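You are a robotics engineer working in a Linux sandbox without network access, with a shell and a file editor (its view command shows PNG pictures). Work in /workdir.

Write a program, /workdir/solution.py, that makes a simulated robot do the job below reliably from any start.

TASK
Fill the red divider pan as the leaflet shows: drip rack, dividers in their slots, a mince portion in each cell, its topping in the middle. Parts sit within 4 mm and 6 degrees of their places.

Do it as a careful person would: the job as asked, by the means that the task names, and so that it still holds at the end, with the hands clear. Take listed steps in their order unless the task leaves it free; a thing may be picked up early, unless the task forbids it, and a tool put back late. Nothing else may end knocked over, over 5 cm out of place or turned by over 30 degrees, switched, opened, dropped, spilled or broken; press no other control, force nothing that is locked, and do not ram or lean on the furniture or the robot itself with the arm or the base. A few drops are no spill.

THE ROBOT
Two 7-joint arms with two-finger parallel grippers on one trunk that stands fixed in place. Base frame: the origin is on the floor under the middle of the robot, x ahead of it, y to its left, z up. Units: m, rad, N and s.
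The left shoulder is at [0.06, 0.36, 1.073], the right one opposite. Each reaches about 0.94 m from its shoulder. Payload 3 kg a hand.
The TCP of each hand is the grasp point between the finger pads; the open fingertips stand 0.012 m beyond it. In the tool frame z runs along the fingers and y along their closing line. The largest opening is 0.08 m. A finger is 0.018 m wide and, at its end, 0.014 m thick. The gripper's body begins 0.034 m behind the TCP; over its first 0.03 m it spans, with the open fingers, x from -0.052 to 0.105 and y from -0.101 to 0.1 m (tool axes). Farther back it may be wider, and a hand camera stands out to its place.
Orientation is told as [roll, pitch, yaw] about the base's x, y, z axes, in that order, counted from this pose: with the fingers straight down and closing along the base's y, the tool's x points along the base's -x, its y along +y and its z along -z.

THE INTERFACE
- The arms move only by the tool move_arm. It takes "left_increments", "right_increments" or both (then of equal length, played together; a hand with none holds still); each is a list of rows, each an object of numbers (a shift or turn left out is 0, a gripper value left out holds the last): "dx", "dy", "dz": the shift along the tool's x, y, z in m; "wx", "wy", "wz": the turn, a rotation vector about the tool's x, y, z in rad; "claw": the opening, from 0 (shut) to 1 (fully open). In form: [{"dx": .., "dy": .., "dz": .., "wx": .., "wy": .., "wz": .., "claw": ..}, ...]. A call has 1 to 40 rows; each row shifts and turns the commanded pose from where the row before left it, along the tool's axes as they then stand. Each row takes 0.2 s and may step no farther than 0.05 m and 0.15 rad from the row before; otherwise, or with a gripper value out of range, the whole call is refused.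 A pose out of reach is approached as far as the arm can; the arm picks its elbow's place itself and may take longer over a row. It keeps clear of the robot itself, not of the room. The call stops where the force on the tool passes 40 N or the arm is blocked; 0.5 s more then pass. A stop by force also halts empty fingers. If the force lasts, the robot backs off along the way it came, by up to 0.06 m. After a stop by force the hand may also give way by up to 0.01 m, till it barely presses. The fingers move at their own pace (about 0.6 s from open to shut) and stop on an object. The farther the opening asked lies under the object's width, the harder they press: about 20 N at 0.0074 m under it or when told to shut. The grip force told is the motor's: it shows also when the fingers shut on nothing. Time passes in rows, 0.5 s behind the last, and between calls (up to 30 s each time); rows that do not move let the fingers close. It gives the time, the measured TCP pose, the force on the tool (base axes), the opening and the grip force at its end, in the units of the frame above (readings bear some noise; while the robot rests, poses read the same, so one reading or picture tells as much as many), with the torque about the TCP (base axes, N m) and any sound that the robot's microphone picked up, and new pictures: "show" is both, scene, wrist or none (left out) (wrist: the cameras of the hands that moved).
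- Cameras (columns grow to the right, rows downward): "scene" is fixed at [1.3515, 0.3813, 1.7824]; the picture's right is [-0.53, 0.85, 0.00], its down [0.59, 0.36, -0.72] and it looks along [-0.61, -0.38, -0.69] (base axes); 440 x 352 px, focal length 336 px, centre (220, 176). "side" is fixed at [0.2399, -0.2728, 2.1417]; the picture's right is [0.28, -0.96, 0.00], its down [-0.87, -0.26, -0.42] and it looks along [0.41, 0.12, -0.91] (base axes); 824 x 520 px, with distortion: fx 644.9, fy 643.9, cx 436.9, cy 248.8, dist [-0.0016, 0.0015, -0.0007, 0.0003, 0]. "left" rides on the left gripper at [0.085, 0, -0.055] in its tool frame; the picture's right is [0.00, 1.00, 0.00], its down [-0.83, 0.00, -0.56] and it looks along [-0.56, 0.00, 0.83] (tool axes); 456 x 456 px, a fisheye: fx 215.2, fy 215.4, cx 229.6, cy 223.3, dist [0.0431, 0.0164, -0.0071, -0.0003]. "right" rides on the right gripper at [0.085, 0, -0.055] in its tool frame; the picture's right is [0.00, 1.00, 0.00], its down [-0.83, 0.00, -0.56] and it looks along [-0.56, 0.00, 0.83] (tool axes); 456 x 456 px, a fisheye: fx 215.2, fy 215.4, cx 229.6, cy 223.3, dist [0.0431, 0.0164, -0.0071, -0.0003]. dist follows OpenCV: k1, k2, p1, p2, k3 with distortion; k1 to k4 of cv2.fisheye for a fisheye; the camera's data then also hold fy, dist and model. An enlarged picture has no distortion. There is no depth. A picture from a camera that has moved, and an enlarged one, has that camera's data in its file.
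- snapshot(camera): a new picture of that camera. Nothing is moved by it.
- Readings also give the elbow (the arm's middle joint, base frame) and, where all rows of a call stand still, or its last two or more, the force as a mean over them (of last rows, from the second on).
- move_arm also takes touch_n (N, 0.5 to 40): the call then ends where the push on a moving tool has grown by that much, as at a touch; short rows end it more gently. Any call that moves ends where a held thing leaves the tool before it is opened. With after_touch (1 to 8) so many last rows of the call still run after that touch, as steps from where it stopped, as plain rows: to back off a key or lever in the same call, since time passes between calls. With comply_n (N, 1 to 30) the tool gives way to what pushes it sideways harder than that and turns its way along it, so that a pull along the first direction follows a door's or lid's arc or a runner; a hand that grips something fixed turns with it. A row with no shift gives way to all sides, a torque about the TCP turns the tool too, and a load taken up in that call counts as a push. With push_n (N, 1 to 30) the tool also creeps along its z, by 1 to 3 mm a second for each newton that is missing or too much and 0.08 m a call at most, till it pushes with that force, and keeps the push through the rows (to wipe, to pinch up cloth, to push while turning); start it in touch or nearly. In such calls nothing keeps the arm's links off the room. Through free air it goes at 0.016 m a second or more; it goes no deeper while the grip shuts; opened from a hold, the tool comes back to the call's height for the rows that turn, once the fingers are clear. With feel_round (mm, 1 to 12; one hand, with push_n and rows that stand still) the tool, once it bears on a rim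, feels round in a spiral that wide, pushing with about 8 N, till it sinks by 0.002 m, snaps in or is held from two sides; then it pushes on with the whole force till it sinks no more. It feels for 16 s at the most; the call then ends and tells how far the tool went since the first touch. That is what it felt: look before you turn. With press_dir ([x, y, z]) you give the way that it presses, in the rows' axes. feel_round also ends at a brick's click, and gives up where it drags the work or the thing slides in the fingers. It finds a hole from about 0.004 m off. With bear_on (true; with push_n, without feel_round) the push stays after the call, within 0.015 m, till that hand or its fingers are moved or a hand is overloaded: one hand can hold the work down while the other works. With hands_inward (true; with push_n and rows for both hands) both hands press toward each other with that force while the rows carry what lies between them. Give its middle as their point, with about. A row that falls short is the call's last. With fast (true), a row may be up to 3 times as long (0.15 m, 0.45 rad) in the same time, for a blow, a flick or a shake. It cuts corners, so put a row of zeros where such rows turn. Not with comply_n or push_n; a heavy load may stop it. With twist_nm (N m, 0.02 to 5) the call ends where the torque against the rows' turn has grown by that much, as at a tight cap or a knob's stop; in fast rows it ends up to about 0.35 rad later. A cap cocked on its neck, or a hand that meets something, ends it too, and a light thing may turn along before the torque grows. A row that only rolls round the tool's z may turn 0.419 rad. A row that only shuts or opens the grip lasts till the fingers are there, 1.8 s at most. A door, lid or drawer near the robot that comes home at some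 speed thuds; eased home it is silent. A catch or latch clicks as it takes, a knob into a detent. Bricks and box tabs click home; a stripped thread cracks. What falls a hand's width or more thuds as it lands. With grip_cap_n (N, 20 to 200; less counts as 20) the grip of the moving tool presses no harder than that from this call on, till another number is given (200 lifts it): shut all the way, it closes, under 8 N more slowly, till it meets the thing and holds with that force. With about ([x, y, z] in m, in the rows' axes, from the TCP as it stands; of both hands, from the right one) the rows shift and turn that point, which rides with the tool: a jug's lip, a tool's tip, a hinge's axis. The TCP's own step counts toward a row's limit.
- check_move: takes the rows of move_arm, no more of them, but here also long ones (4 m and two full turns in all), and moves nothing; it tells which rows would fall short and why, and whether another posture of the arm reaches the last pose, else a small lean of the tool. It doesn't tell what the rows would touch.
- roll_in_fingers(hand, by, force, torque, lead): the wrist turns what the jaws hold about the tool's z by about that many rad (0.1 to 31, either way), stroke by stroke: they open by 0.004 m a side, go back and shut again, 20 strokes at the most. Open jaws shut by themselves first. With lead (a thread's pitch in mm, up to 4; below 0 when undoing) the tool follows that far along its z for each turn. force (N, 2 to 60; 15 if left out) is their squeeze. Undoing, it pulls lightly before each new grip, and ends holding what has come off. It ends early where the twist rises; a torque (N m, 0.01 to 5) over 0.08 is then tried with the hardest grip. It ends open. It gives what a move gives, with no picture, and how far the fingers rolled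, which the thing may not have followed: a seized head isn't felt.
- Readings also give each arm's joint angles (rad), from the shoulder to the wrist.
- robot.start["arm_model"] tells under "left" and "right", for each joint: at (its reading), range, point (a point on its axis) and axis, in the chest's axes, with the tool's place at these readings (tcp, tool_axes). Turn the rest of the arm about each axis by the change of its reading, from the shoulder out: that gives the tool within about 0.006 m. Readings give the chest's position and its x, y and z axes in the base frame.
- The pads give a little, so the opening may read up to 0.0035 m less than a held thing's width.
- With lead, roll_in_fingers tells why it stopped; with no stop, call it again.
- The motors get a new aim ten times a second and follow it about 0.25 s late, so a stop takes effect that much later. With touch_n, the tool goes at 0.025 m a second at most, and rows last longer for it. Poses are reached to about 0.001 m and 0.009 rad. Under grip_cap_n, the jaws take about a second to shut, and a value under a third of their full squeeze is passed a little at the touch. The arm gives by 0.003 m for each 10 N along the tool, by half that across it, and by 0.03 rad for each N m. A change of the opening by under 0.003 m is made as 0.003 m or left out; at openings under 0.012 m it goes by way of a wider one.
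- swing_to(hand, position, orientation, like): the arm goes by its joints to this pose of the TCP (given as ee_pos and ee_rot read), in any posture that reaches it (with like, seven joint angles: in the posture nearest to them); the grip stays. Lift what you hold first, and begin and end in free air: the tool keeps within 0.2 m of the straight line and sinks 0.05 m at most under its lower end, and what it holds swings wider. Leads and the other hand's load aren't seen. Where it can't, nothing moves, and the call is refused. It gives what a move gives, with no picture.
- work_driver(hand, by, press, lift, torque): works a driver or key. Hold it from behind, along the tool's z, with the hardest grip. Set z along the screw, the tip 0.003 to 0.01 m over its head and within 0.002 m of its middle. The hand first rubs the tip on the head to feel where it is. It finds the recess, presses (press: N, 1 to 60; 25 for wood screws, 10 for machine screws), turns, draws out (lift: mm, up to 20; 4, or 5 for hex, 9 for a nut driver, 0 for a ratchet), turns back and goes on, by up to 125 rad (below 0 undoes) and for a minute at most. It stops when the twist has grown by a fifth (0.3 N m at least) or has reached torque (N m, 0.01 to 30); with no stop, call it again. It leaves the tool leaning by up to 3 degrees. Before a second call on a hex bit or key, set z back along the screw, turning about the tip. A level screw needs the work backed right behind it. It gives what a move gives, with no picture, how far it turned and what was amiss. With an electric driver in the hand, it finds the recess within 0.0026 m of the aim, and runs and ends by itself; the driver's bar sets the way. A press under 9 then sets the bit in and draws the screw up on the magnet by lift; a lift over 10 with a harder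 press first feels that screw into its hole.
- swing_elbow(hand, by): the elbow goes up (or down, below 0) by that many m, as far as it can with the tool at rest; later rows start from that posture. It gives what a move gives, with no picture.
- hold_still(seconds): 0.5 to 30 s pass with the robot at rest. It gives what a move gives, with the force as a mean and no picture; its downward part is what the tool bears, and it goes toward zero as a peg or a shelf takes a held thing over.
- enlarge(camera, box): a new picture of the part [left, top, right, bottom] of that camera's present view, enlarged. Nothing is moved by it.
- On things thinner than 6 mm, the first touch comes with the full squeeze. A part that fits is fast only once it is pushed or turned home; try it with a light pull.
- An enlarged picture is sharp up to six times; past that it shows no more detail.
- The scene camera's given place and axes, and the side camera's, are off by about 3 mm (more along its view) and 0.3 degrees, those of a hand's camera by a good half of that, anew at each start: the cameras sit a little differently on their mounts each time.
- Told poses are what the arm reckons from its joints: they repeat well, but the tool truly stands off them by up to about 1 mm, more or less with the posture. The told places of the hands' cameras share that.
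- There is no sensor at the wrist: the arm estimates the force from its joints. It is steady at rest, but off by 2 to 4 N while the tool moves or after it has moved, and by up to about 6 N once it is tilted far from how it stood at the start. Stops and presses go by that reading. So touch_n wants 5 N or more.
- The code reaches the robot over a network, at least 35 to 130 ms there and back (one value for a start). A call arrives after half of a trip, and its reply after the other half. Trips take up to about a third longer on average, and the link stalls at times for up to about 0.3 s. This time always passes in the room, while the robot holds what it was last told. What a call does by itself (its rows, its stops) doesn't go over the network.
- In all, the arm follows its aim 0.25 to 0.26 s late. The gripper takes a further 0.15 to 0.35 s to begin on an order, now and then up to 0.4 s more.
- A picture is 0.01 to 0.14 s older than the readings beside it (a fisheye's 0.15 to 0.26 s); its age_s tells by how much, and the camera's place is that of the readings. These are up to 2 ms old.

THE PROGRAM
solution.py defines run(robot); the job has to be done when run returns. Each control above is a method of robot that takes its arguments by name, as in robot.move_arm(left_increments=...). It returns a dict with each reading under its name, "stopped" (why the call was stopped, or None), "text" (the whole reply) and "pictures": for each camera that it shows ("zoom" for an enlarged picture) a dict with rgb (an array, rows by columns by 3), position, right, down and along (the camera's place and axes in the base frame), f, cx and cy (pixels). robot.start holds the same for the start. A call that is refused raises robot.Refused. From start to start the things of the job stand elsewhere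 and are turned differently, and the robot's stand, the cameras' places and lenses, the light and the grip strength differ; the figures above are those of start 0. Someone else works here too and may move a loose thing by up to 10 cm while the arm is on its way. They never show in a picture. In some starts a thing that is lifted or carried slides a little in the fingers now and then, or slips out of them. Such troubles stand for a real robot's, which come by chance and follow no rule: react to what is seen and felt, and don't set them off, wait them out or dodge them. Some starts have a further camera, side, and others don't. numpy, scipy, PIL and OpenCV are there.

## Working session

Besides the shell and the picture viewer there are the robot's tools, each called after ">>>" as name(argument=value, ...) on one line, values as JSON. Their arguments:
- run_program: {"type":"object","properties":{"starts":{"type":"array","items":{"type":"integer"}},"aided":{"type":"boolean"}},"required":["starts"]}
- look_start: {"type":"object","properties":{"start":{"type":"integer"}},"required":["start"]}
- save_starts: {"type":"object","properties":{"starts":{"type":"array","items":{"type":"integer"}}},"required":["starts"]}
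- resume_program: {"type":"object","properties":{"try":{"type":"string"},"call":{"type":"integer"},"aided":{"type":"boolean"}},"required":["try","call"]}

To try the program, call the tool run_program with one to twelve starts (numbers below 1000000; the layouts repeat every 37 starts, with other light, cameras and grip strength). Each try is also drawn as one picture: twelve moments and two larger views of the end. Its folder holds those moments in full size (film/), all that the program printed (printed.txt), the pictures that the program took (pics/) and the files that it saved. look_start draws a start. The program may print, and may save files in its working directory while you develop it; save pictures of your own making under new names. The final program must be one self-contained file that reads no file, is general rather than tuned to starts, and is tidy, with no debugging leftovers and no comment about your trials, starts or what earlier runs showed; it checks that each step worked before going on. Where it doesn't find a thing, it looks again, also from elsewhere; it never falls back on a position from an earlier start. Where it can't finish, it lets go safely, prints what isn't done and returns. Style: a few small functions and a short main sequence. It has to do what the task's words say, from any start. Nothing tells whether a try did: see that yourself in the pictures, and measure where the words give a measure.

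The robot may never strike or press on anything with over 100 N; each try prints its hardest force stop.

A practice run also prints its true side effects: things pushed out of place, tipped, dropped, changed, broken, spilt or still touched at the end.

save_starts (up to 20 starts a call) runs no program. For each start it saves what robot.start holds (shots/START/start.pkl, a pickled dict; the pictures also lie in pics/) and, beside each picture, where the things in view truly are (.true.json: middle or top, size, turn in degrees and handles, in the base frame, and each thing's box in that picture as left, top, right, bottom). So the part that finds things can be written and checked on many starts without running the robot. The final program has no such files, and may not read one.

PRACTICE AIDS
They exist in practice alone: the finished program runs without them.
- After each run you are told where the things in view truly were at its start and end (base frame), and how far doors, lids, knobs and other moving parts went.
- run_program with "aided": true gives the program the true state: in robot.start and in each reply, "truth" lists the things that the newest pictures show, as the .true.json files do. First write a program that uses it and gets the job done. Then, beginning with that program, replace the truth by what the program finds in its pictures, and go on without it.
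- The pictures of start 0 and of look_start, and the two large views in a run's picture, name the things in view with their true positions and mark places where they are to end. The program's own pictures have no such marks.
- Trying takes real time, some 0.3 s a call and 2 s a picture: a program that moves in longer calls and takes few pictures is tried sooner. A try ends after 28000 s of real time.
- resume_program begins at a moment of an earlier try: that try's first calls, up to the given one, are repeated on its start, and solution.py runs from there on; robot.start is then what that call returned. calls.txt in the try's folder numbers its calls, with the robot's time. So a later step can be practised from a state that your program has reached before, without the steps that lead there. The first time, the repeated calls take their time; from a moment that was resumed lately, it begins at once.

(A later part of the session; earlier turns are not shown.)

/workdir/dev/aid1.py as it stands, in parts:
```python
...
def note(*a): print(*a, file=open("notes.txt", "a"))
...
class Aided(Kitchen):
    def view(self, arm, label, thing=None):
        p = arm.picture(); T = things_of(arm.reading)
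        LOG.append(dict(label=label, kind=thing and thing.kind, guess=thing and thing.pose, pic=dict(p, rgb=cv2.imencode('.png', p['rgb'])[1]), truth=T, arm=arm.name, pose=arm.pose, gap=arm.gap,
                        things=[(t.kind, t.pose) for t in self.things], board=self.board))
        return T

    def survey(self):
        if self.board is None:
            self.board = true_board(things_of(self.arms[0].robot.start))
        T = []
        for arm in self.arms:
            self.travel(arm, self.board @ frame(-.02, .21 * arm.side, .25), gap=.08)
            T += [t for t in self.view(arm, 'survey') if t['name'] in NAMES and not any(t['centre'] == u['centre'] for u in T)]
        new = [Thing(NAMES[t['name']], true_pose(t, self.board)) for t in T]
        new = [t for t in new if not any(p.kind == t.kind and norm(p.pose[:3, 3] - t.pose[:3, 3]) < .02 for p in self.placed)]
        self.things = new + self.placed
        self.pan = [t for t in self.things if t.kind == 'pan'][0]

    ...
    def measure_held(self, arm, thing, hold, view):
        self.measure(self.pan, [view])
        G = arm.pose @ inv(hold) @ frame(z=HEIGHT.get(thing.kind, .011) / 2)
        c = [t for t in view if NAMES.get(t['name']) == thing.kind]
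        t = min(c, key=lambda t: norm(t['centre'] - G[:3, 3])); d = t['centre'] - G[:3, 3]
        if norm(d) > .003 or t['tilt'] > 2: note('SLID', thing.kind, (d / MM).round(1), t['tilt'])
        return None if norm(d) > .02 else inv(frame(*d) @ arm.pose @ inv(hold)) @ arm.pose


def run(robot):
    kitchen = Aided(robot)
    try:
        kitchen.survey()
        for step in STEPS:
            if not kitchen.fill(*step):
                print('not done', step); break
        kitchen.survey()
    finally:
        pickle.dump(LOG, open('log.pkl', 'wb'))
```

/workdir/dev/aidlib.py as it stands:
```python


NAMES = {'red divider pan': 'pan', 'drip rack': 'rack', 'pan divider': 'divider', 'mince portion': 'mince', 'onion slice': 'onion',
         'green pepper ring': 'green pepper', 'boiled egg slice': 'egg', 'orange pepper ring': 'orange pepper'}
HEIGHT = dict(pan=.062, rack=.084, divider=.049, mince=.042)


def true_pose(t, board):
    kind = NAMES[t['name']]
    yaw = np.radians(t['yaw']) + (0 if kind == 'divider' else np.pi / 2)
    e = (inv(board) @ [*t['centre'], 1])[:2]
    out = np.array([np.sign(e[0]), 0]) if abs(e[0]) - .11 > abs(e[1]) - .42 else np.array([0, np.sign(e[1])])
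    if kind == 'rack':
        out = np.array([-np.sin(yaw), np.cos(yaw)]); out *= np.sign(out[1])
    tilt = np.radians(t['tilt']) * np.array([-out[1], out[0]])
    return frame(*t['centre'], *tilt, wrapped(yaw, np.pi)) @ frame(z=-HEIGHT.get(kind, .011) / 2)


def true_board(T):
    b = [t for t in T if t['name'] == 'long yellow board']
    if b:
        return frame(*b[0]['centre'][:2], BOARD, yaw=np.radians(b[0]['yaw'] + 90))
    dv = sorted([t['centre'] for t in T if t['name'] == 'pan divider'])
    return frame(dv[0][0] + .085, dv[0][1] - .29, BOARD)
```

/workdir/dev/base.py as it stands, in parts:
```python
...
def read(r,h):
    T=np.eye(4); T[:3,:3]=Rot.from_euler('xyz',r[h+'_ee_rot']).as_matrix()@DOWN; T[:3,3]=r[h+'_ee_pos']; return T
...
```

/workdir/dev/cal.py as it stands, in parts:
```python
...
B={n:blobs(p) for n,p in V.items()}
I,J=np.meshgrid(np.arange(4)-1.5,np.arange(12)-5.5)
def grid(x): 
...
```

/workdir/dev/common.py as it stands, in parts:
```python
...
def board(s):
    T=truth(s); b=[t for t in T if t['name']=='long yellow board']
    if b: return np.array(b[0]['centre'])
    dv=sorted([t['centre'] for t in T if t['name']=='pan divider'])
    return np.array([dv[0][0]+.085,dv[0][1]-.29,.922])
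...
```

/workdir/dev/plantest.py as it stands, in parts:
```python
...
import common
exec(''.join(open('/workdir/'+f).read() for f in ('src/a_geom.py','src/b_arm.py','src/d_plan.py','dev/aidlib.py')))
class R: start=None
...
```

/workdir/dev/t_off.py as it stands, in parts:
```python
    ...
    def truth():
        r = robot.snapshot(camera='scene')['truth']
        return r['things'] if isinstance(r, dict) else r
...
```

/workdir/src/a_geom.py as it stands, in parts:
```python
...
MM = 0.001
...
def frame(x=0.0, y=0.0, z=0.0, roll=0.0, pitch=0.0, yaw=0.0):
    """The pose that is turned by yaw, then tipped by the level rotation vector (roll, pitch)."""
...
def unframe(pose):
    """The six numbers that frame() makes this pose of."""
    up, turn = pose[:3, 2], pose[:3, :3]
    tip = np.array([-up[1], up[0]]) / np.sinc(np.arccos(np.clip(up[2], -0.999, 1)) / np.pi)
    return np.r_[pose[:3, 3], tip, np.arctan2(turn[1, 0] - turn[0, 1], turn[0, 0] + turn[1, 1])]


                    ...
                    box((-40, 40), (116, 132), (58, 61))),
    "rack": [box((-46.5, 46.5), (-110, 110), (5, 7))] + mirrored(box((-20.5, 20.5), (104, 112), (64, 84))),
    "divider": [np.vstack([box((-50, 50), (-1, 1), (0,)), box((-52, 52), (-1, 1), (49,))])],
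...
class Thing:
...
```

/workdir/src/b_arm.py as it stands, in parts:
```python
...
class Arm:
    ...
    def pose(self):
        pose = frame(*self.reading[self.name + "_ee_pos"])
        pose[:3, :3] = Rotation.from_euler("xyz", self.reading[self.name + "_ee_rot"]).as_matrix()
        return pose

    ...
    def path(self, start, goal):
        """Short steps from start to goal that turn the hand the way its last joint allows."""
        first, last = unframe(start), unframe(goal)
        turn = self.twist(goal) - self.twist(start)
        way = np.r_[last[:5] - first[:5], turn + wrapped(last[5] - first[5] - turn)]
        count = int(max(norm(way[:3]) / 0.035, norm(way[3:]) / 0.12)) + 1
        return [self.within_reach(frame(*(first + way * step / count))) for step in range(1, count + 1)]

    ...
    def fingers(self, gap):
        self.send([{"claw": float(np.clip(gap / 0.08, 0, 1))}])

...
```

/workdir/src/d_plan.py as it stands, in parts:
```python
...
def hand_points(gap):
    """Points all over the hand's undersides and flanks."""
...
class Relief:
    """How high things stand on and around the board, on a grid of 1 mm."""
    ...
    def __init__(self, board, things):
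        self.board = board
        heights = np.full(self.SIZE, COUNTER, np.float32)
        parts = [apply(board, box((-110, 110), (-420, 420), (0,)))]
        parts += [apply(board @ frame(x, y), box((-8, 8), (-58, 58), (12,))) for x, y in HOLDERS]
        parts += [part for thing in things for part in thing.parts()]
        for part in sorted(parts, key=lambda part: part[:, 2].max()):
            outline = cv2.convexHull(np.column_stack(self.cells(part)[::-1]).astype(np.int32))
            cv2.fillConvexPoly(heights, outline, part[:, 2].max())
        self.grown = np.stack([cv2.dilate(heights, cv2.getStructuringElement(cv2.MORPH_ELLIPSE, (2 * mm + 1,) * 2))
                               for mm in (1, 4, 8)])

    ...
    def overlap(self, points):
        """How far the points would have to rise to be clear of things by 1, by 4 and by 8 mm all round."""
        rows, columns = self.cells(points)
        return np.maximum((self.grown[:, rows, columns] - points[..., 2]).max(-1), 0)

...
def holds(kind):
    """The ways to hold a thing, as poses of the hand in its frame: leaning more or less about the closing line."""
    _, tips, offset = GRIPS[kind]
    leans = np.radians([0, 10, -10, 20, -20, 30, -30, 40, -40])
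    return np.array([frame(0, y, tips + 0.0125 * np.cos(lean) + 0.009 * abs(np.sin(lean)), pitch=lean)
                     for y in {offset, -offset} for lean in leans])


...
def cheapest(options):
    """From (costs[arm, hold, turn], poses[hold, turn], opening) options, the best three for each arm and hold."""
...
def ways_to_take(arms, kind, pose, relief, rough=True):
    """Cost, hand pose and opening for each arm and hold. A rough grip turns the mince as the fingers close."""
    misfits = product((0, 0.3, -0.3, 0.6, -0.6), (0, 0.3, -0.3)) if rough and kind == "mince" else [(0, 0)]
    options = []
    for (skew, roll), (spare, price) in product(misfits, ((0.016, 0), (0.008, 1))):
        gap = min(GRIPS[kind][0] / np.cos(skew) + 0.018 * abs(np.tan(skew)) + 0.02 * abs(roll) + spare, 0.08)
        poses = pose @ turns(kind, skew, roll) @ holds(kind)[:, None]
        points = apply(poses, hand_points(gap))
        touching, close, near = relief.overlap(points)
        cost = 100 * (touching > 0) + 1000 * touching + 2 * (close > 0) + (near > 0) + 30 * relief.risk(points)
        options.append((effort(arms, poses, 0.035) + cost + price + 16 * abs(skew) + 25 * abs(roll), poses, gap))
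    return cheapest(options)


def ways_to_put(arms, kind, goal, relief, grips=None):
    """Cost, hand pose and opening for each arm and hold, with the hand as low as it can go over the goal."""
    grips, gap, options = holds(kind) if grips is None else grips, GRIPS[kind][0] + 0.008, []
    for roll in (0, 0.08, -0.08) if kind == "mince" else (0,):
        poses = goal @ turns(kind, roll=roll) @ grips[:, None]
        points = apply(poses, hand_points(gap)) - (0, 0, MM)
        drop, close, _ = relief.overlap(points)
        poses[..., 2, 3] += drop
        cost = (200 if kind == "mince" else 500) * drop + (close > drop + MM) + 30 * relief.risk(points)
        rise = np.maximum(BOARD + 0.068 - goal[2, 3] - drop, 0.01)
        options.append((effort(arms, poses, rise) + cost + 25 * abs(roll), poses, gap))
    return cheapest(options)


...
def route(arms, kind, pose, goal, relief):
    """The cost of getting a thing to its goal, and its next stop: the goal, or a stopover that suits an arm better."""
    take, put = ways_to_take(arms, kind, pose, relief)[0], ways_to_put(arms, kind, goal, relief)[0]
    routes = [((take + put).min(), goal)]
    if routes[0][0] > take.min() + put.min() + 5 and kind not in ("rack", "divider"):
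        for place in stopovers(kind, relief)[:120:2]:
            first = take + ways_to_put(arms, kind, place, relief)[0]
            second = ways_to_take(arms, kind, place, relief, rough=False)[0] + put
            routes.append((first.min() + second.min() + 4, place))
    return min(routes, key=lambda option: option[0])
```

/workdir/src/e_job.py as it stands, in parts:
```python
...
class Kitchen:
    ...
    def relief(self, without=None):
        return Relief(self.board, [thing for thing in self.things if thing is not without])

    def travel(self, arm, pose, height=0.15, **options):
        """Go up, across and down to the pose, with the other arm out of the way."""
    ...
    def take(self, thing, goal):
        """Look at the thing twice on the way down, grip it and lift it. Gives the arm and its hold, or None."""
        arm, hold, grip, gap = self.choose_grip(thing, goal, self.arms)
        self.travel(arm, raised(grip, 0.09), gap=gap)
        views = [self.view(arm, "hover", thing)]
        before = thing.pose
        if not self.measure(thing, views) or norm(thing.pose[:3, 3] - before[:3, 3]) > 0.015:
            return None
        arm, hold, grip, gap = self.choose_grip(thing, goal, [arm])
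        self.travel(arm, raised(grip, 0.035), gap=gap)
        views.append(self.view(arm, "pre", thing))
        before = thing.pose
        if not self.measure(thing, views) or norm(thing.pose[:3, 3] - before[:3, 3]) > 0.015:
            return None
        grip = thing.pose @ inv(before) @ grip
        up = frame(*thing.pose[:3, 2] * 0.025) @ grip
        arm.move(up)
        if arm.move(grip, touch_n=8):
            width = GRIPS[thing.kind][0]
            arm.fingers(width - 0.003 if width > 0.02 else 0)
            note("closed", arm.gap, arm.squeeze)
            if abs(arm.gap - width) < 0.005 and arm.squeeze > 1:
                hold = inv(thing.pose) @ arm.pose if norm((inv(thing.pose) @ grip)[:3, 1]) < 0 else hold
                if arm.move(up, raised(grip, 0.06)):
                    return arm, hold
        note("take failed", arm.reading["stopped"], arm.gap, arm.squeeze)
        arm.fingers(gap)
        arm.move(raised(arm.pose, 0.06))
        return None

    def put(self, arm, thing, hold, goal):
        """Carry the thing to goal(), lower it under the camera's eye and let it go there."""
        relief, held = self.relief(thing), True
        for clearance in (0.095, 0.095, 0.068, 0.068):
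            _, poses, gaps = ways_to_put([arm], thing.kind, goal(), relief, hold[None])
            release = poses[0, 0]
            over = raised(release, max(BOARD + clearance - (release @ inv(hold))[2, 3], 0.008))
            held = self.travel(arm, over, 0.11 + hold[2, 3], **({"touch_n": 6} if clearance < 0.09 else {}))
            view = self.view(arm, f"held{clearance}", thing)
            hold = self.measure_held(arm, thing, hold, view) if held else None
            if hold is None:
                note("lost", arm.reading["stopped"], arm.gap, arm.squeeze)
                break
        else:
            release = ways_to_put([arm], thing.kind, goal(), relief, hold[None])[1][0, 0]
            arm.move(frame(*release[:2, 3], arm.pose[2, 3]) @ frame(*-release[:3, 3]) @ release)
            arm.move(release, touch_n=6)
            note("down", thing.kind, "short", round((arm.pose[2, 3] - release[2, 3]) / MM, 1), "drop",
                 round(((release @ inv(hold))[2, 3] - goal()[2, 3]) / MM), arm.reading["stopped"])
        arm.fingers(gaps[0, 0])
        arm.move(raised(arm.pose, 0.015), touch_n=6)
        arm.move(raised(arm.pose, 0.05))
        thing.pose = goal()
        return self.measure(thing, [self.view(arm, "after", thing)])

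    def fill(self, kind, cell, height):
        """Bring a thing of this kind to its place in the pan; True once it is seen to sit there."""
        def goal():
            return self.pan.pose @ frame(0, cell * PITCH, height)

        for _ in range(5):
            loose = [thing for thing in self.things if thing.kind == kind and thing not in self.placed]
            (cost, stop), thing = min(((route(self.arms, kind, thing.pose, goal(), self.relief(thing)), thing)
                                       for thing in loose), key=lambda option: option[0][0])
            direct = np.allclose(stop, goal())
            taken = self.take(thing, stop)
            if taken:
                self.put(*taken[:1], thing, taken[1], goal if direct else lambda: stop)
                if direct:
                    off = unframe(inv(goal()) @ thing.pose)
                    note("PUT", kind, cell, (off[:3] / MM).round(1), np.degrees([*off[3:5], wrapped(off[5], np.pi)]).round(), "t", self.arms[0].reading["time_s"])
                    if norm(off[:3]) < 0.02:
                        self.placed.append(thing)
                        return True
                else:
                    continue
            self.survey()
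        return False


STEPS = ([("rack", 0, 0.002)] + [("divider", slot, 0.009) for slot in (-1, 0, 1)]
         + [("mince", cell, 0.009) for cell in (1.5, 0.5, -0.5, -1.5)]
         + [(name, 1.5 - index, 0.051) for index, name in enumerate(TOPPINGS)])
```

View /workdir/out/a.png

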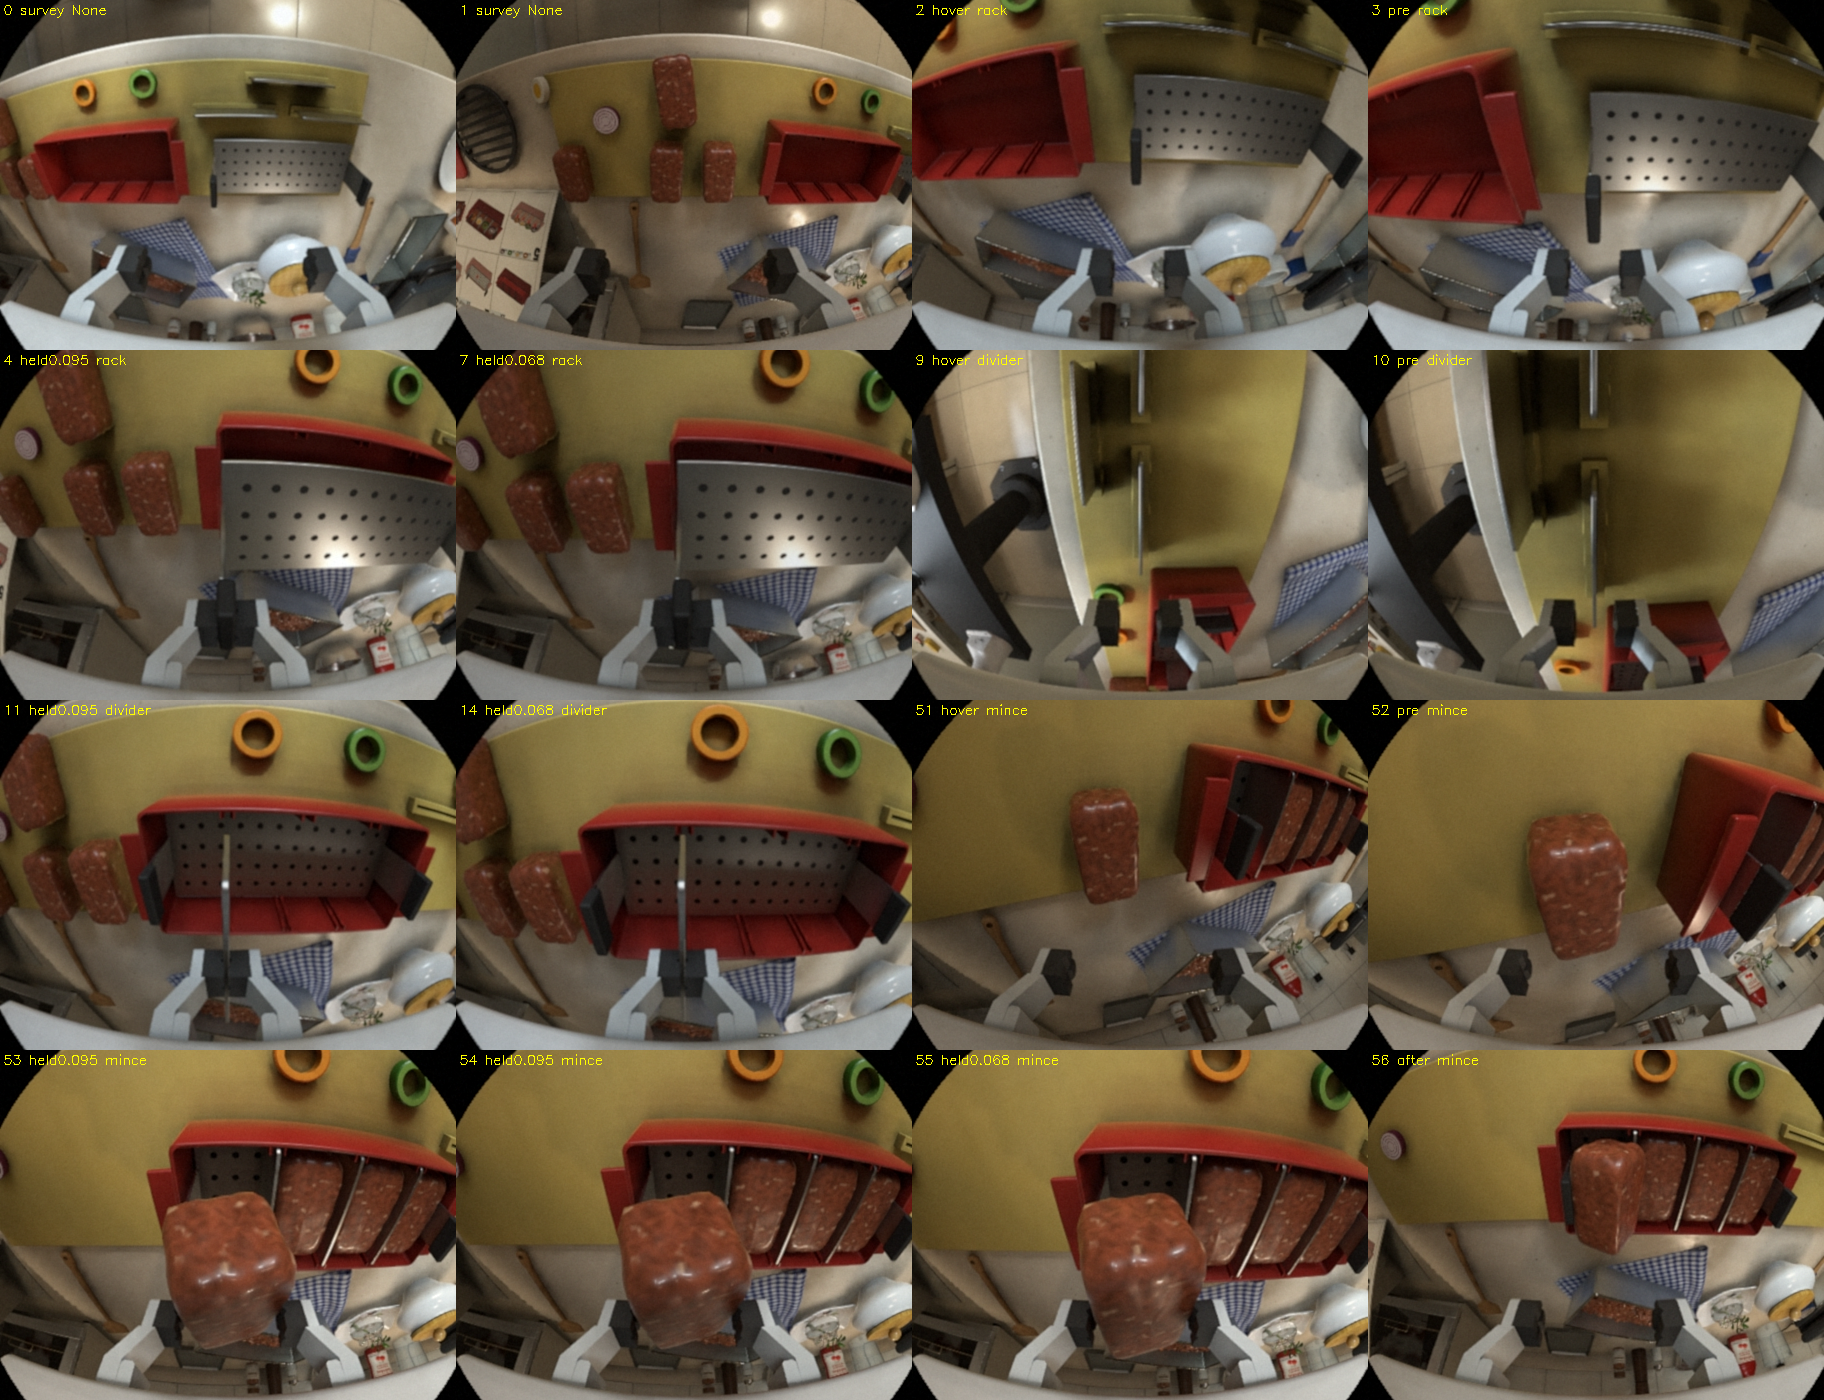

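```bash
cd /workdir; python - <<'E'
def sub(f,*pairs):
    s=open(f).read()
    for a,b in pairs:
        assert a in s,(f,a)
        s=s.replace(a,b)
    open(f,'w').write(s)
sub('src/a_geom.py',('(-110, 110), (5, 7)','(-110, 110), (7, 9)'))
sub('src/d_plan.py',
('for mm in (1, 4, 8)','for mm in (0, 3, 7)'),('by 1, by 4 and by 8 mm all round','by 0, by 3 and by 7 mm all round'),
('[0, 10, -10, 20, -20, 30, -30, 40, -40]','[0, 10, -10, 20, -20, 30, -30, 40, -40, 50, -50]'),
('((0.016, 0), (0.008, 1))','((0.016, 0), (0.007, 1))'),
('(0, 0.3, -0.3)) if rough','(0, 0.15, -0.15, 0.4, -0.4)) if rough'),
('25 * abs(roll), poses, gap))\n    return cheapest(options)\n\n\ndef ways_to_put','40 * abs(roll), poses, gap))\n    return cheapest(options)\n\n\ndef ways_to_put'),
('drop, close, _ = relief','_, drop, close = relief'),
('[:120:2]:','[:120:3]:'),
('''second.min() + 4, place))
''','''second.min() + 4, place))
            if routes[-1][0] < take.min() + put.min() + 6:
                break
'''))
sub('src/e_job.py',
('("rack", 0, 0.002)','("rack", 0, 0.004)'),('slot, 0.009','slot, 0.013'),('cell, 0.009','cell, 0.013'),('index, 0.051','index, 0.0545'),
('''            (cost, stop), thing = min(((route(self.arms, kind, thing.pose, goal(), self.relief(thing)), thing)
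                                       for thing in loose), key=lambda option: option[0][0])
''','''            if not loose:
                return False
            thing = min(loose, key=lambda thing: ways_to_take(self.arms, kind, thing.pose, self.relief(thing), False)[0].min())
            cost, stop = route(self.arms, kind, thing.pose, goal(), self.relief(thing))
            if cost > 100:
                note("no route", kind, cost)
                return False
'''),
('range(5)','range(4)'),
('arm.fingers(width - 0.003 if width > 0.02 else 0)','arm.fingers(width - 0.0025 if width > 0.02 else 0)'),
('(0.095, 0.095, 0.068, 0.068)','(0.097, 0.07)'),
('self.arms[0].reading["time_s"]','taken[0].reading["time_s"]'),
('note("take failed", arm.reading["stopped"], arm.gap','note("take failed", str(arm.reading["stopped"])[:110], arm.gap'),
('''            held = self.travel(arm, over, 0.11 + hold[2, 3], **({"touch_n": 6} if clearance < 0.09 else {}))
''','''            held = self.travel(arm, over, 0.11 + hold[2, 3], **({"touch_n": 6} if clearance < 0.09 else {}))
            if not held:
                note("STOP", clearance, arm.reading["stopped"][:110], arm.pose[:3, 3])
'''),
('/ MM), arm.reading["stopped"])','/ MM), str(arm.reading["stopped"])[30:80])'),
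('''        arm.fingers(gaps[0, 0])
''','''        if hold is None:
            arm.fingers(gaps[0, 0])
            self.view(arm, "lost", thing)
            return False
        arm.fingers(gaps[0, 0])
'''),
('''                self.put(*taken[:1], thing, taken[1], goal if direct else lambda: stop)
                if direct:''','''                if not self.put(*taken[:1], thing, taken[1], goal if direct else lambda: stop):
                    pass
                elif direct:'''),
)
sub('dev/aid1.py',("print('not done', step); break","print('not done', step)"),
("note('SLID', thing.kind, (d / MM).round(1), t['tilt'])","note('SLID', thing.kind, (d / MM).round(1), t['tilt'], arm.gap)"),
("        self.things = new + self.placed\n","""        for t in new:
            if self.things and min([norm(t.pose[:3, 3] - u.pose[:3, 3]) for u in self.things if u.kind == t.kind] + [1]) > .004:
                note('NOW', t.kind, ((t.pose[:3, 3] - self.board[:3, 3]) / MM).round(), np.degrees(unframe(t.pose)[3:]).round())
        self.things = new + self.placed
"""),
("        kitchen.survey()\n    finally","        kitchen.survey()\n        note('cpu', __import__('time').process_time())\n    finally"))
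E
sed -i '1i import os; os.environ.setdefault("OMP_NUM_THREADS","1")' /dev/null
cat src/a_geom.py src/b_arm.py src/d_plan.py src/e_job.py dev/aidlib.py dev/aid1.py > solution.py; python - <<'E'
import sys,time; sys.path.insert(0,'dev'); import common
from solution import *
import resource
class R: start=None
arms=[Arm(R,'left',1),Arm(R,'right',-1)]
print(len(hand_points(.05)))
for s,kind in ((0,'mince'),(3,'mince'),(17,'mince'),(17,'egg')):
    T=common.truth(s); board=true_board(T); things=[Thing(NAMES[t['name']],true_pose(t,board)) for t in T if t['name'] in NAMES]
    pan=[t for t in things if t.kind=='pan'][0]
    for th in [t for t in things if t.kind==kind]:
        t0=time.process_time(); rel=Relief(board,[t for t in things if t is not th]); t1=time.process_time()
        c,stop=route(arms,kind,th.pose,pan.pose@frame(0,.0275,.013 if kind=='mince' else .0545),rel); print(s,th.pose[:2,3].round(2),round(c,1),stop[:3,3].round(2),round(t1-t0,2),round(time.process_time()-t1,2))
print(resource.getrusage(0).ru_maxrss/1e3)
E
```

```text
1615
0 [ 0.76 -0.05] 4.7 [0.74 0.16 0.94] 0.27 0.55
0 [ 0.76 -0.13] 5.6 [0.74 0.16 0.94] 0.13 0.37
0 [ 0.65 -0.11] 0.4 [0.74 0.16 0.94] 0.04 0.49
0 [ 0.76 -0.28] 4.9 [0.74 0.16 0.94] 0.03 0.39
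3 [ 0.89 -0.09] 163.4 [0.79 0.11 0.94] 0.03 0.41
3 [ 0.82 -0.18] 4.7 [0.79 0.11 0.94] 0.04 0.43
3 [ 0.85 -0.28] 4.7 [0.79 0.11 0.94] 0.03 0.55
3 [ 0.67 -0.37] 10.1 [0.79 0.11 0.94] 0.04 0.5
17 [0.67 0.12] 0.6 [0.79 0.16 0.94] 0.03 0.45
17 [ 0.84 -0.07] 15.9 [ 0.72 -0.05  0.92] 0.03 1.98
17 [ 0.88 -0.2 ] 22.5 [ 0.68 -0.01  0.92] 0.04 0.83
17 [ 0.82 -0.28] 5.1 [ 0.68 -0.01  0.92] 0.03 0.79
17 [ 0.69 -0.26] 4.2 [0.79 0.16 0.98] 0.03 0.25
155.996
sed: couldn't edit /dev/null: not a regular file
```

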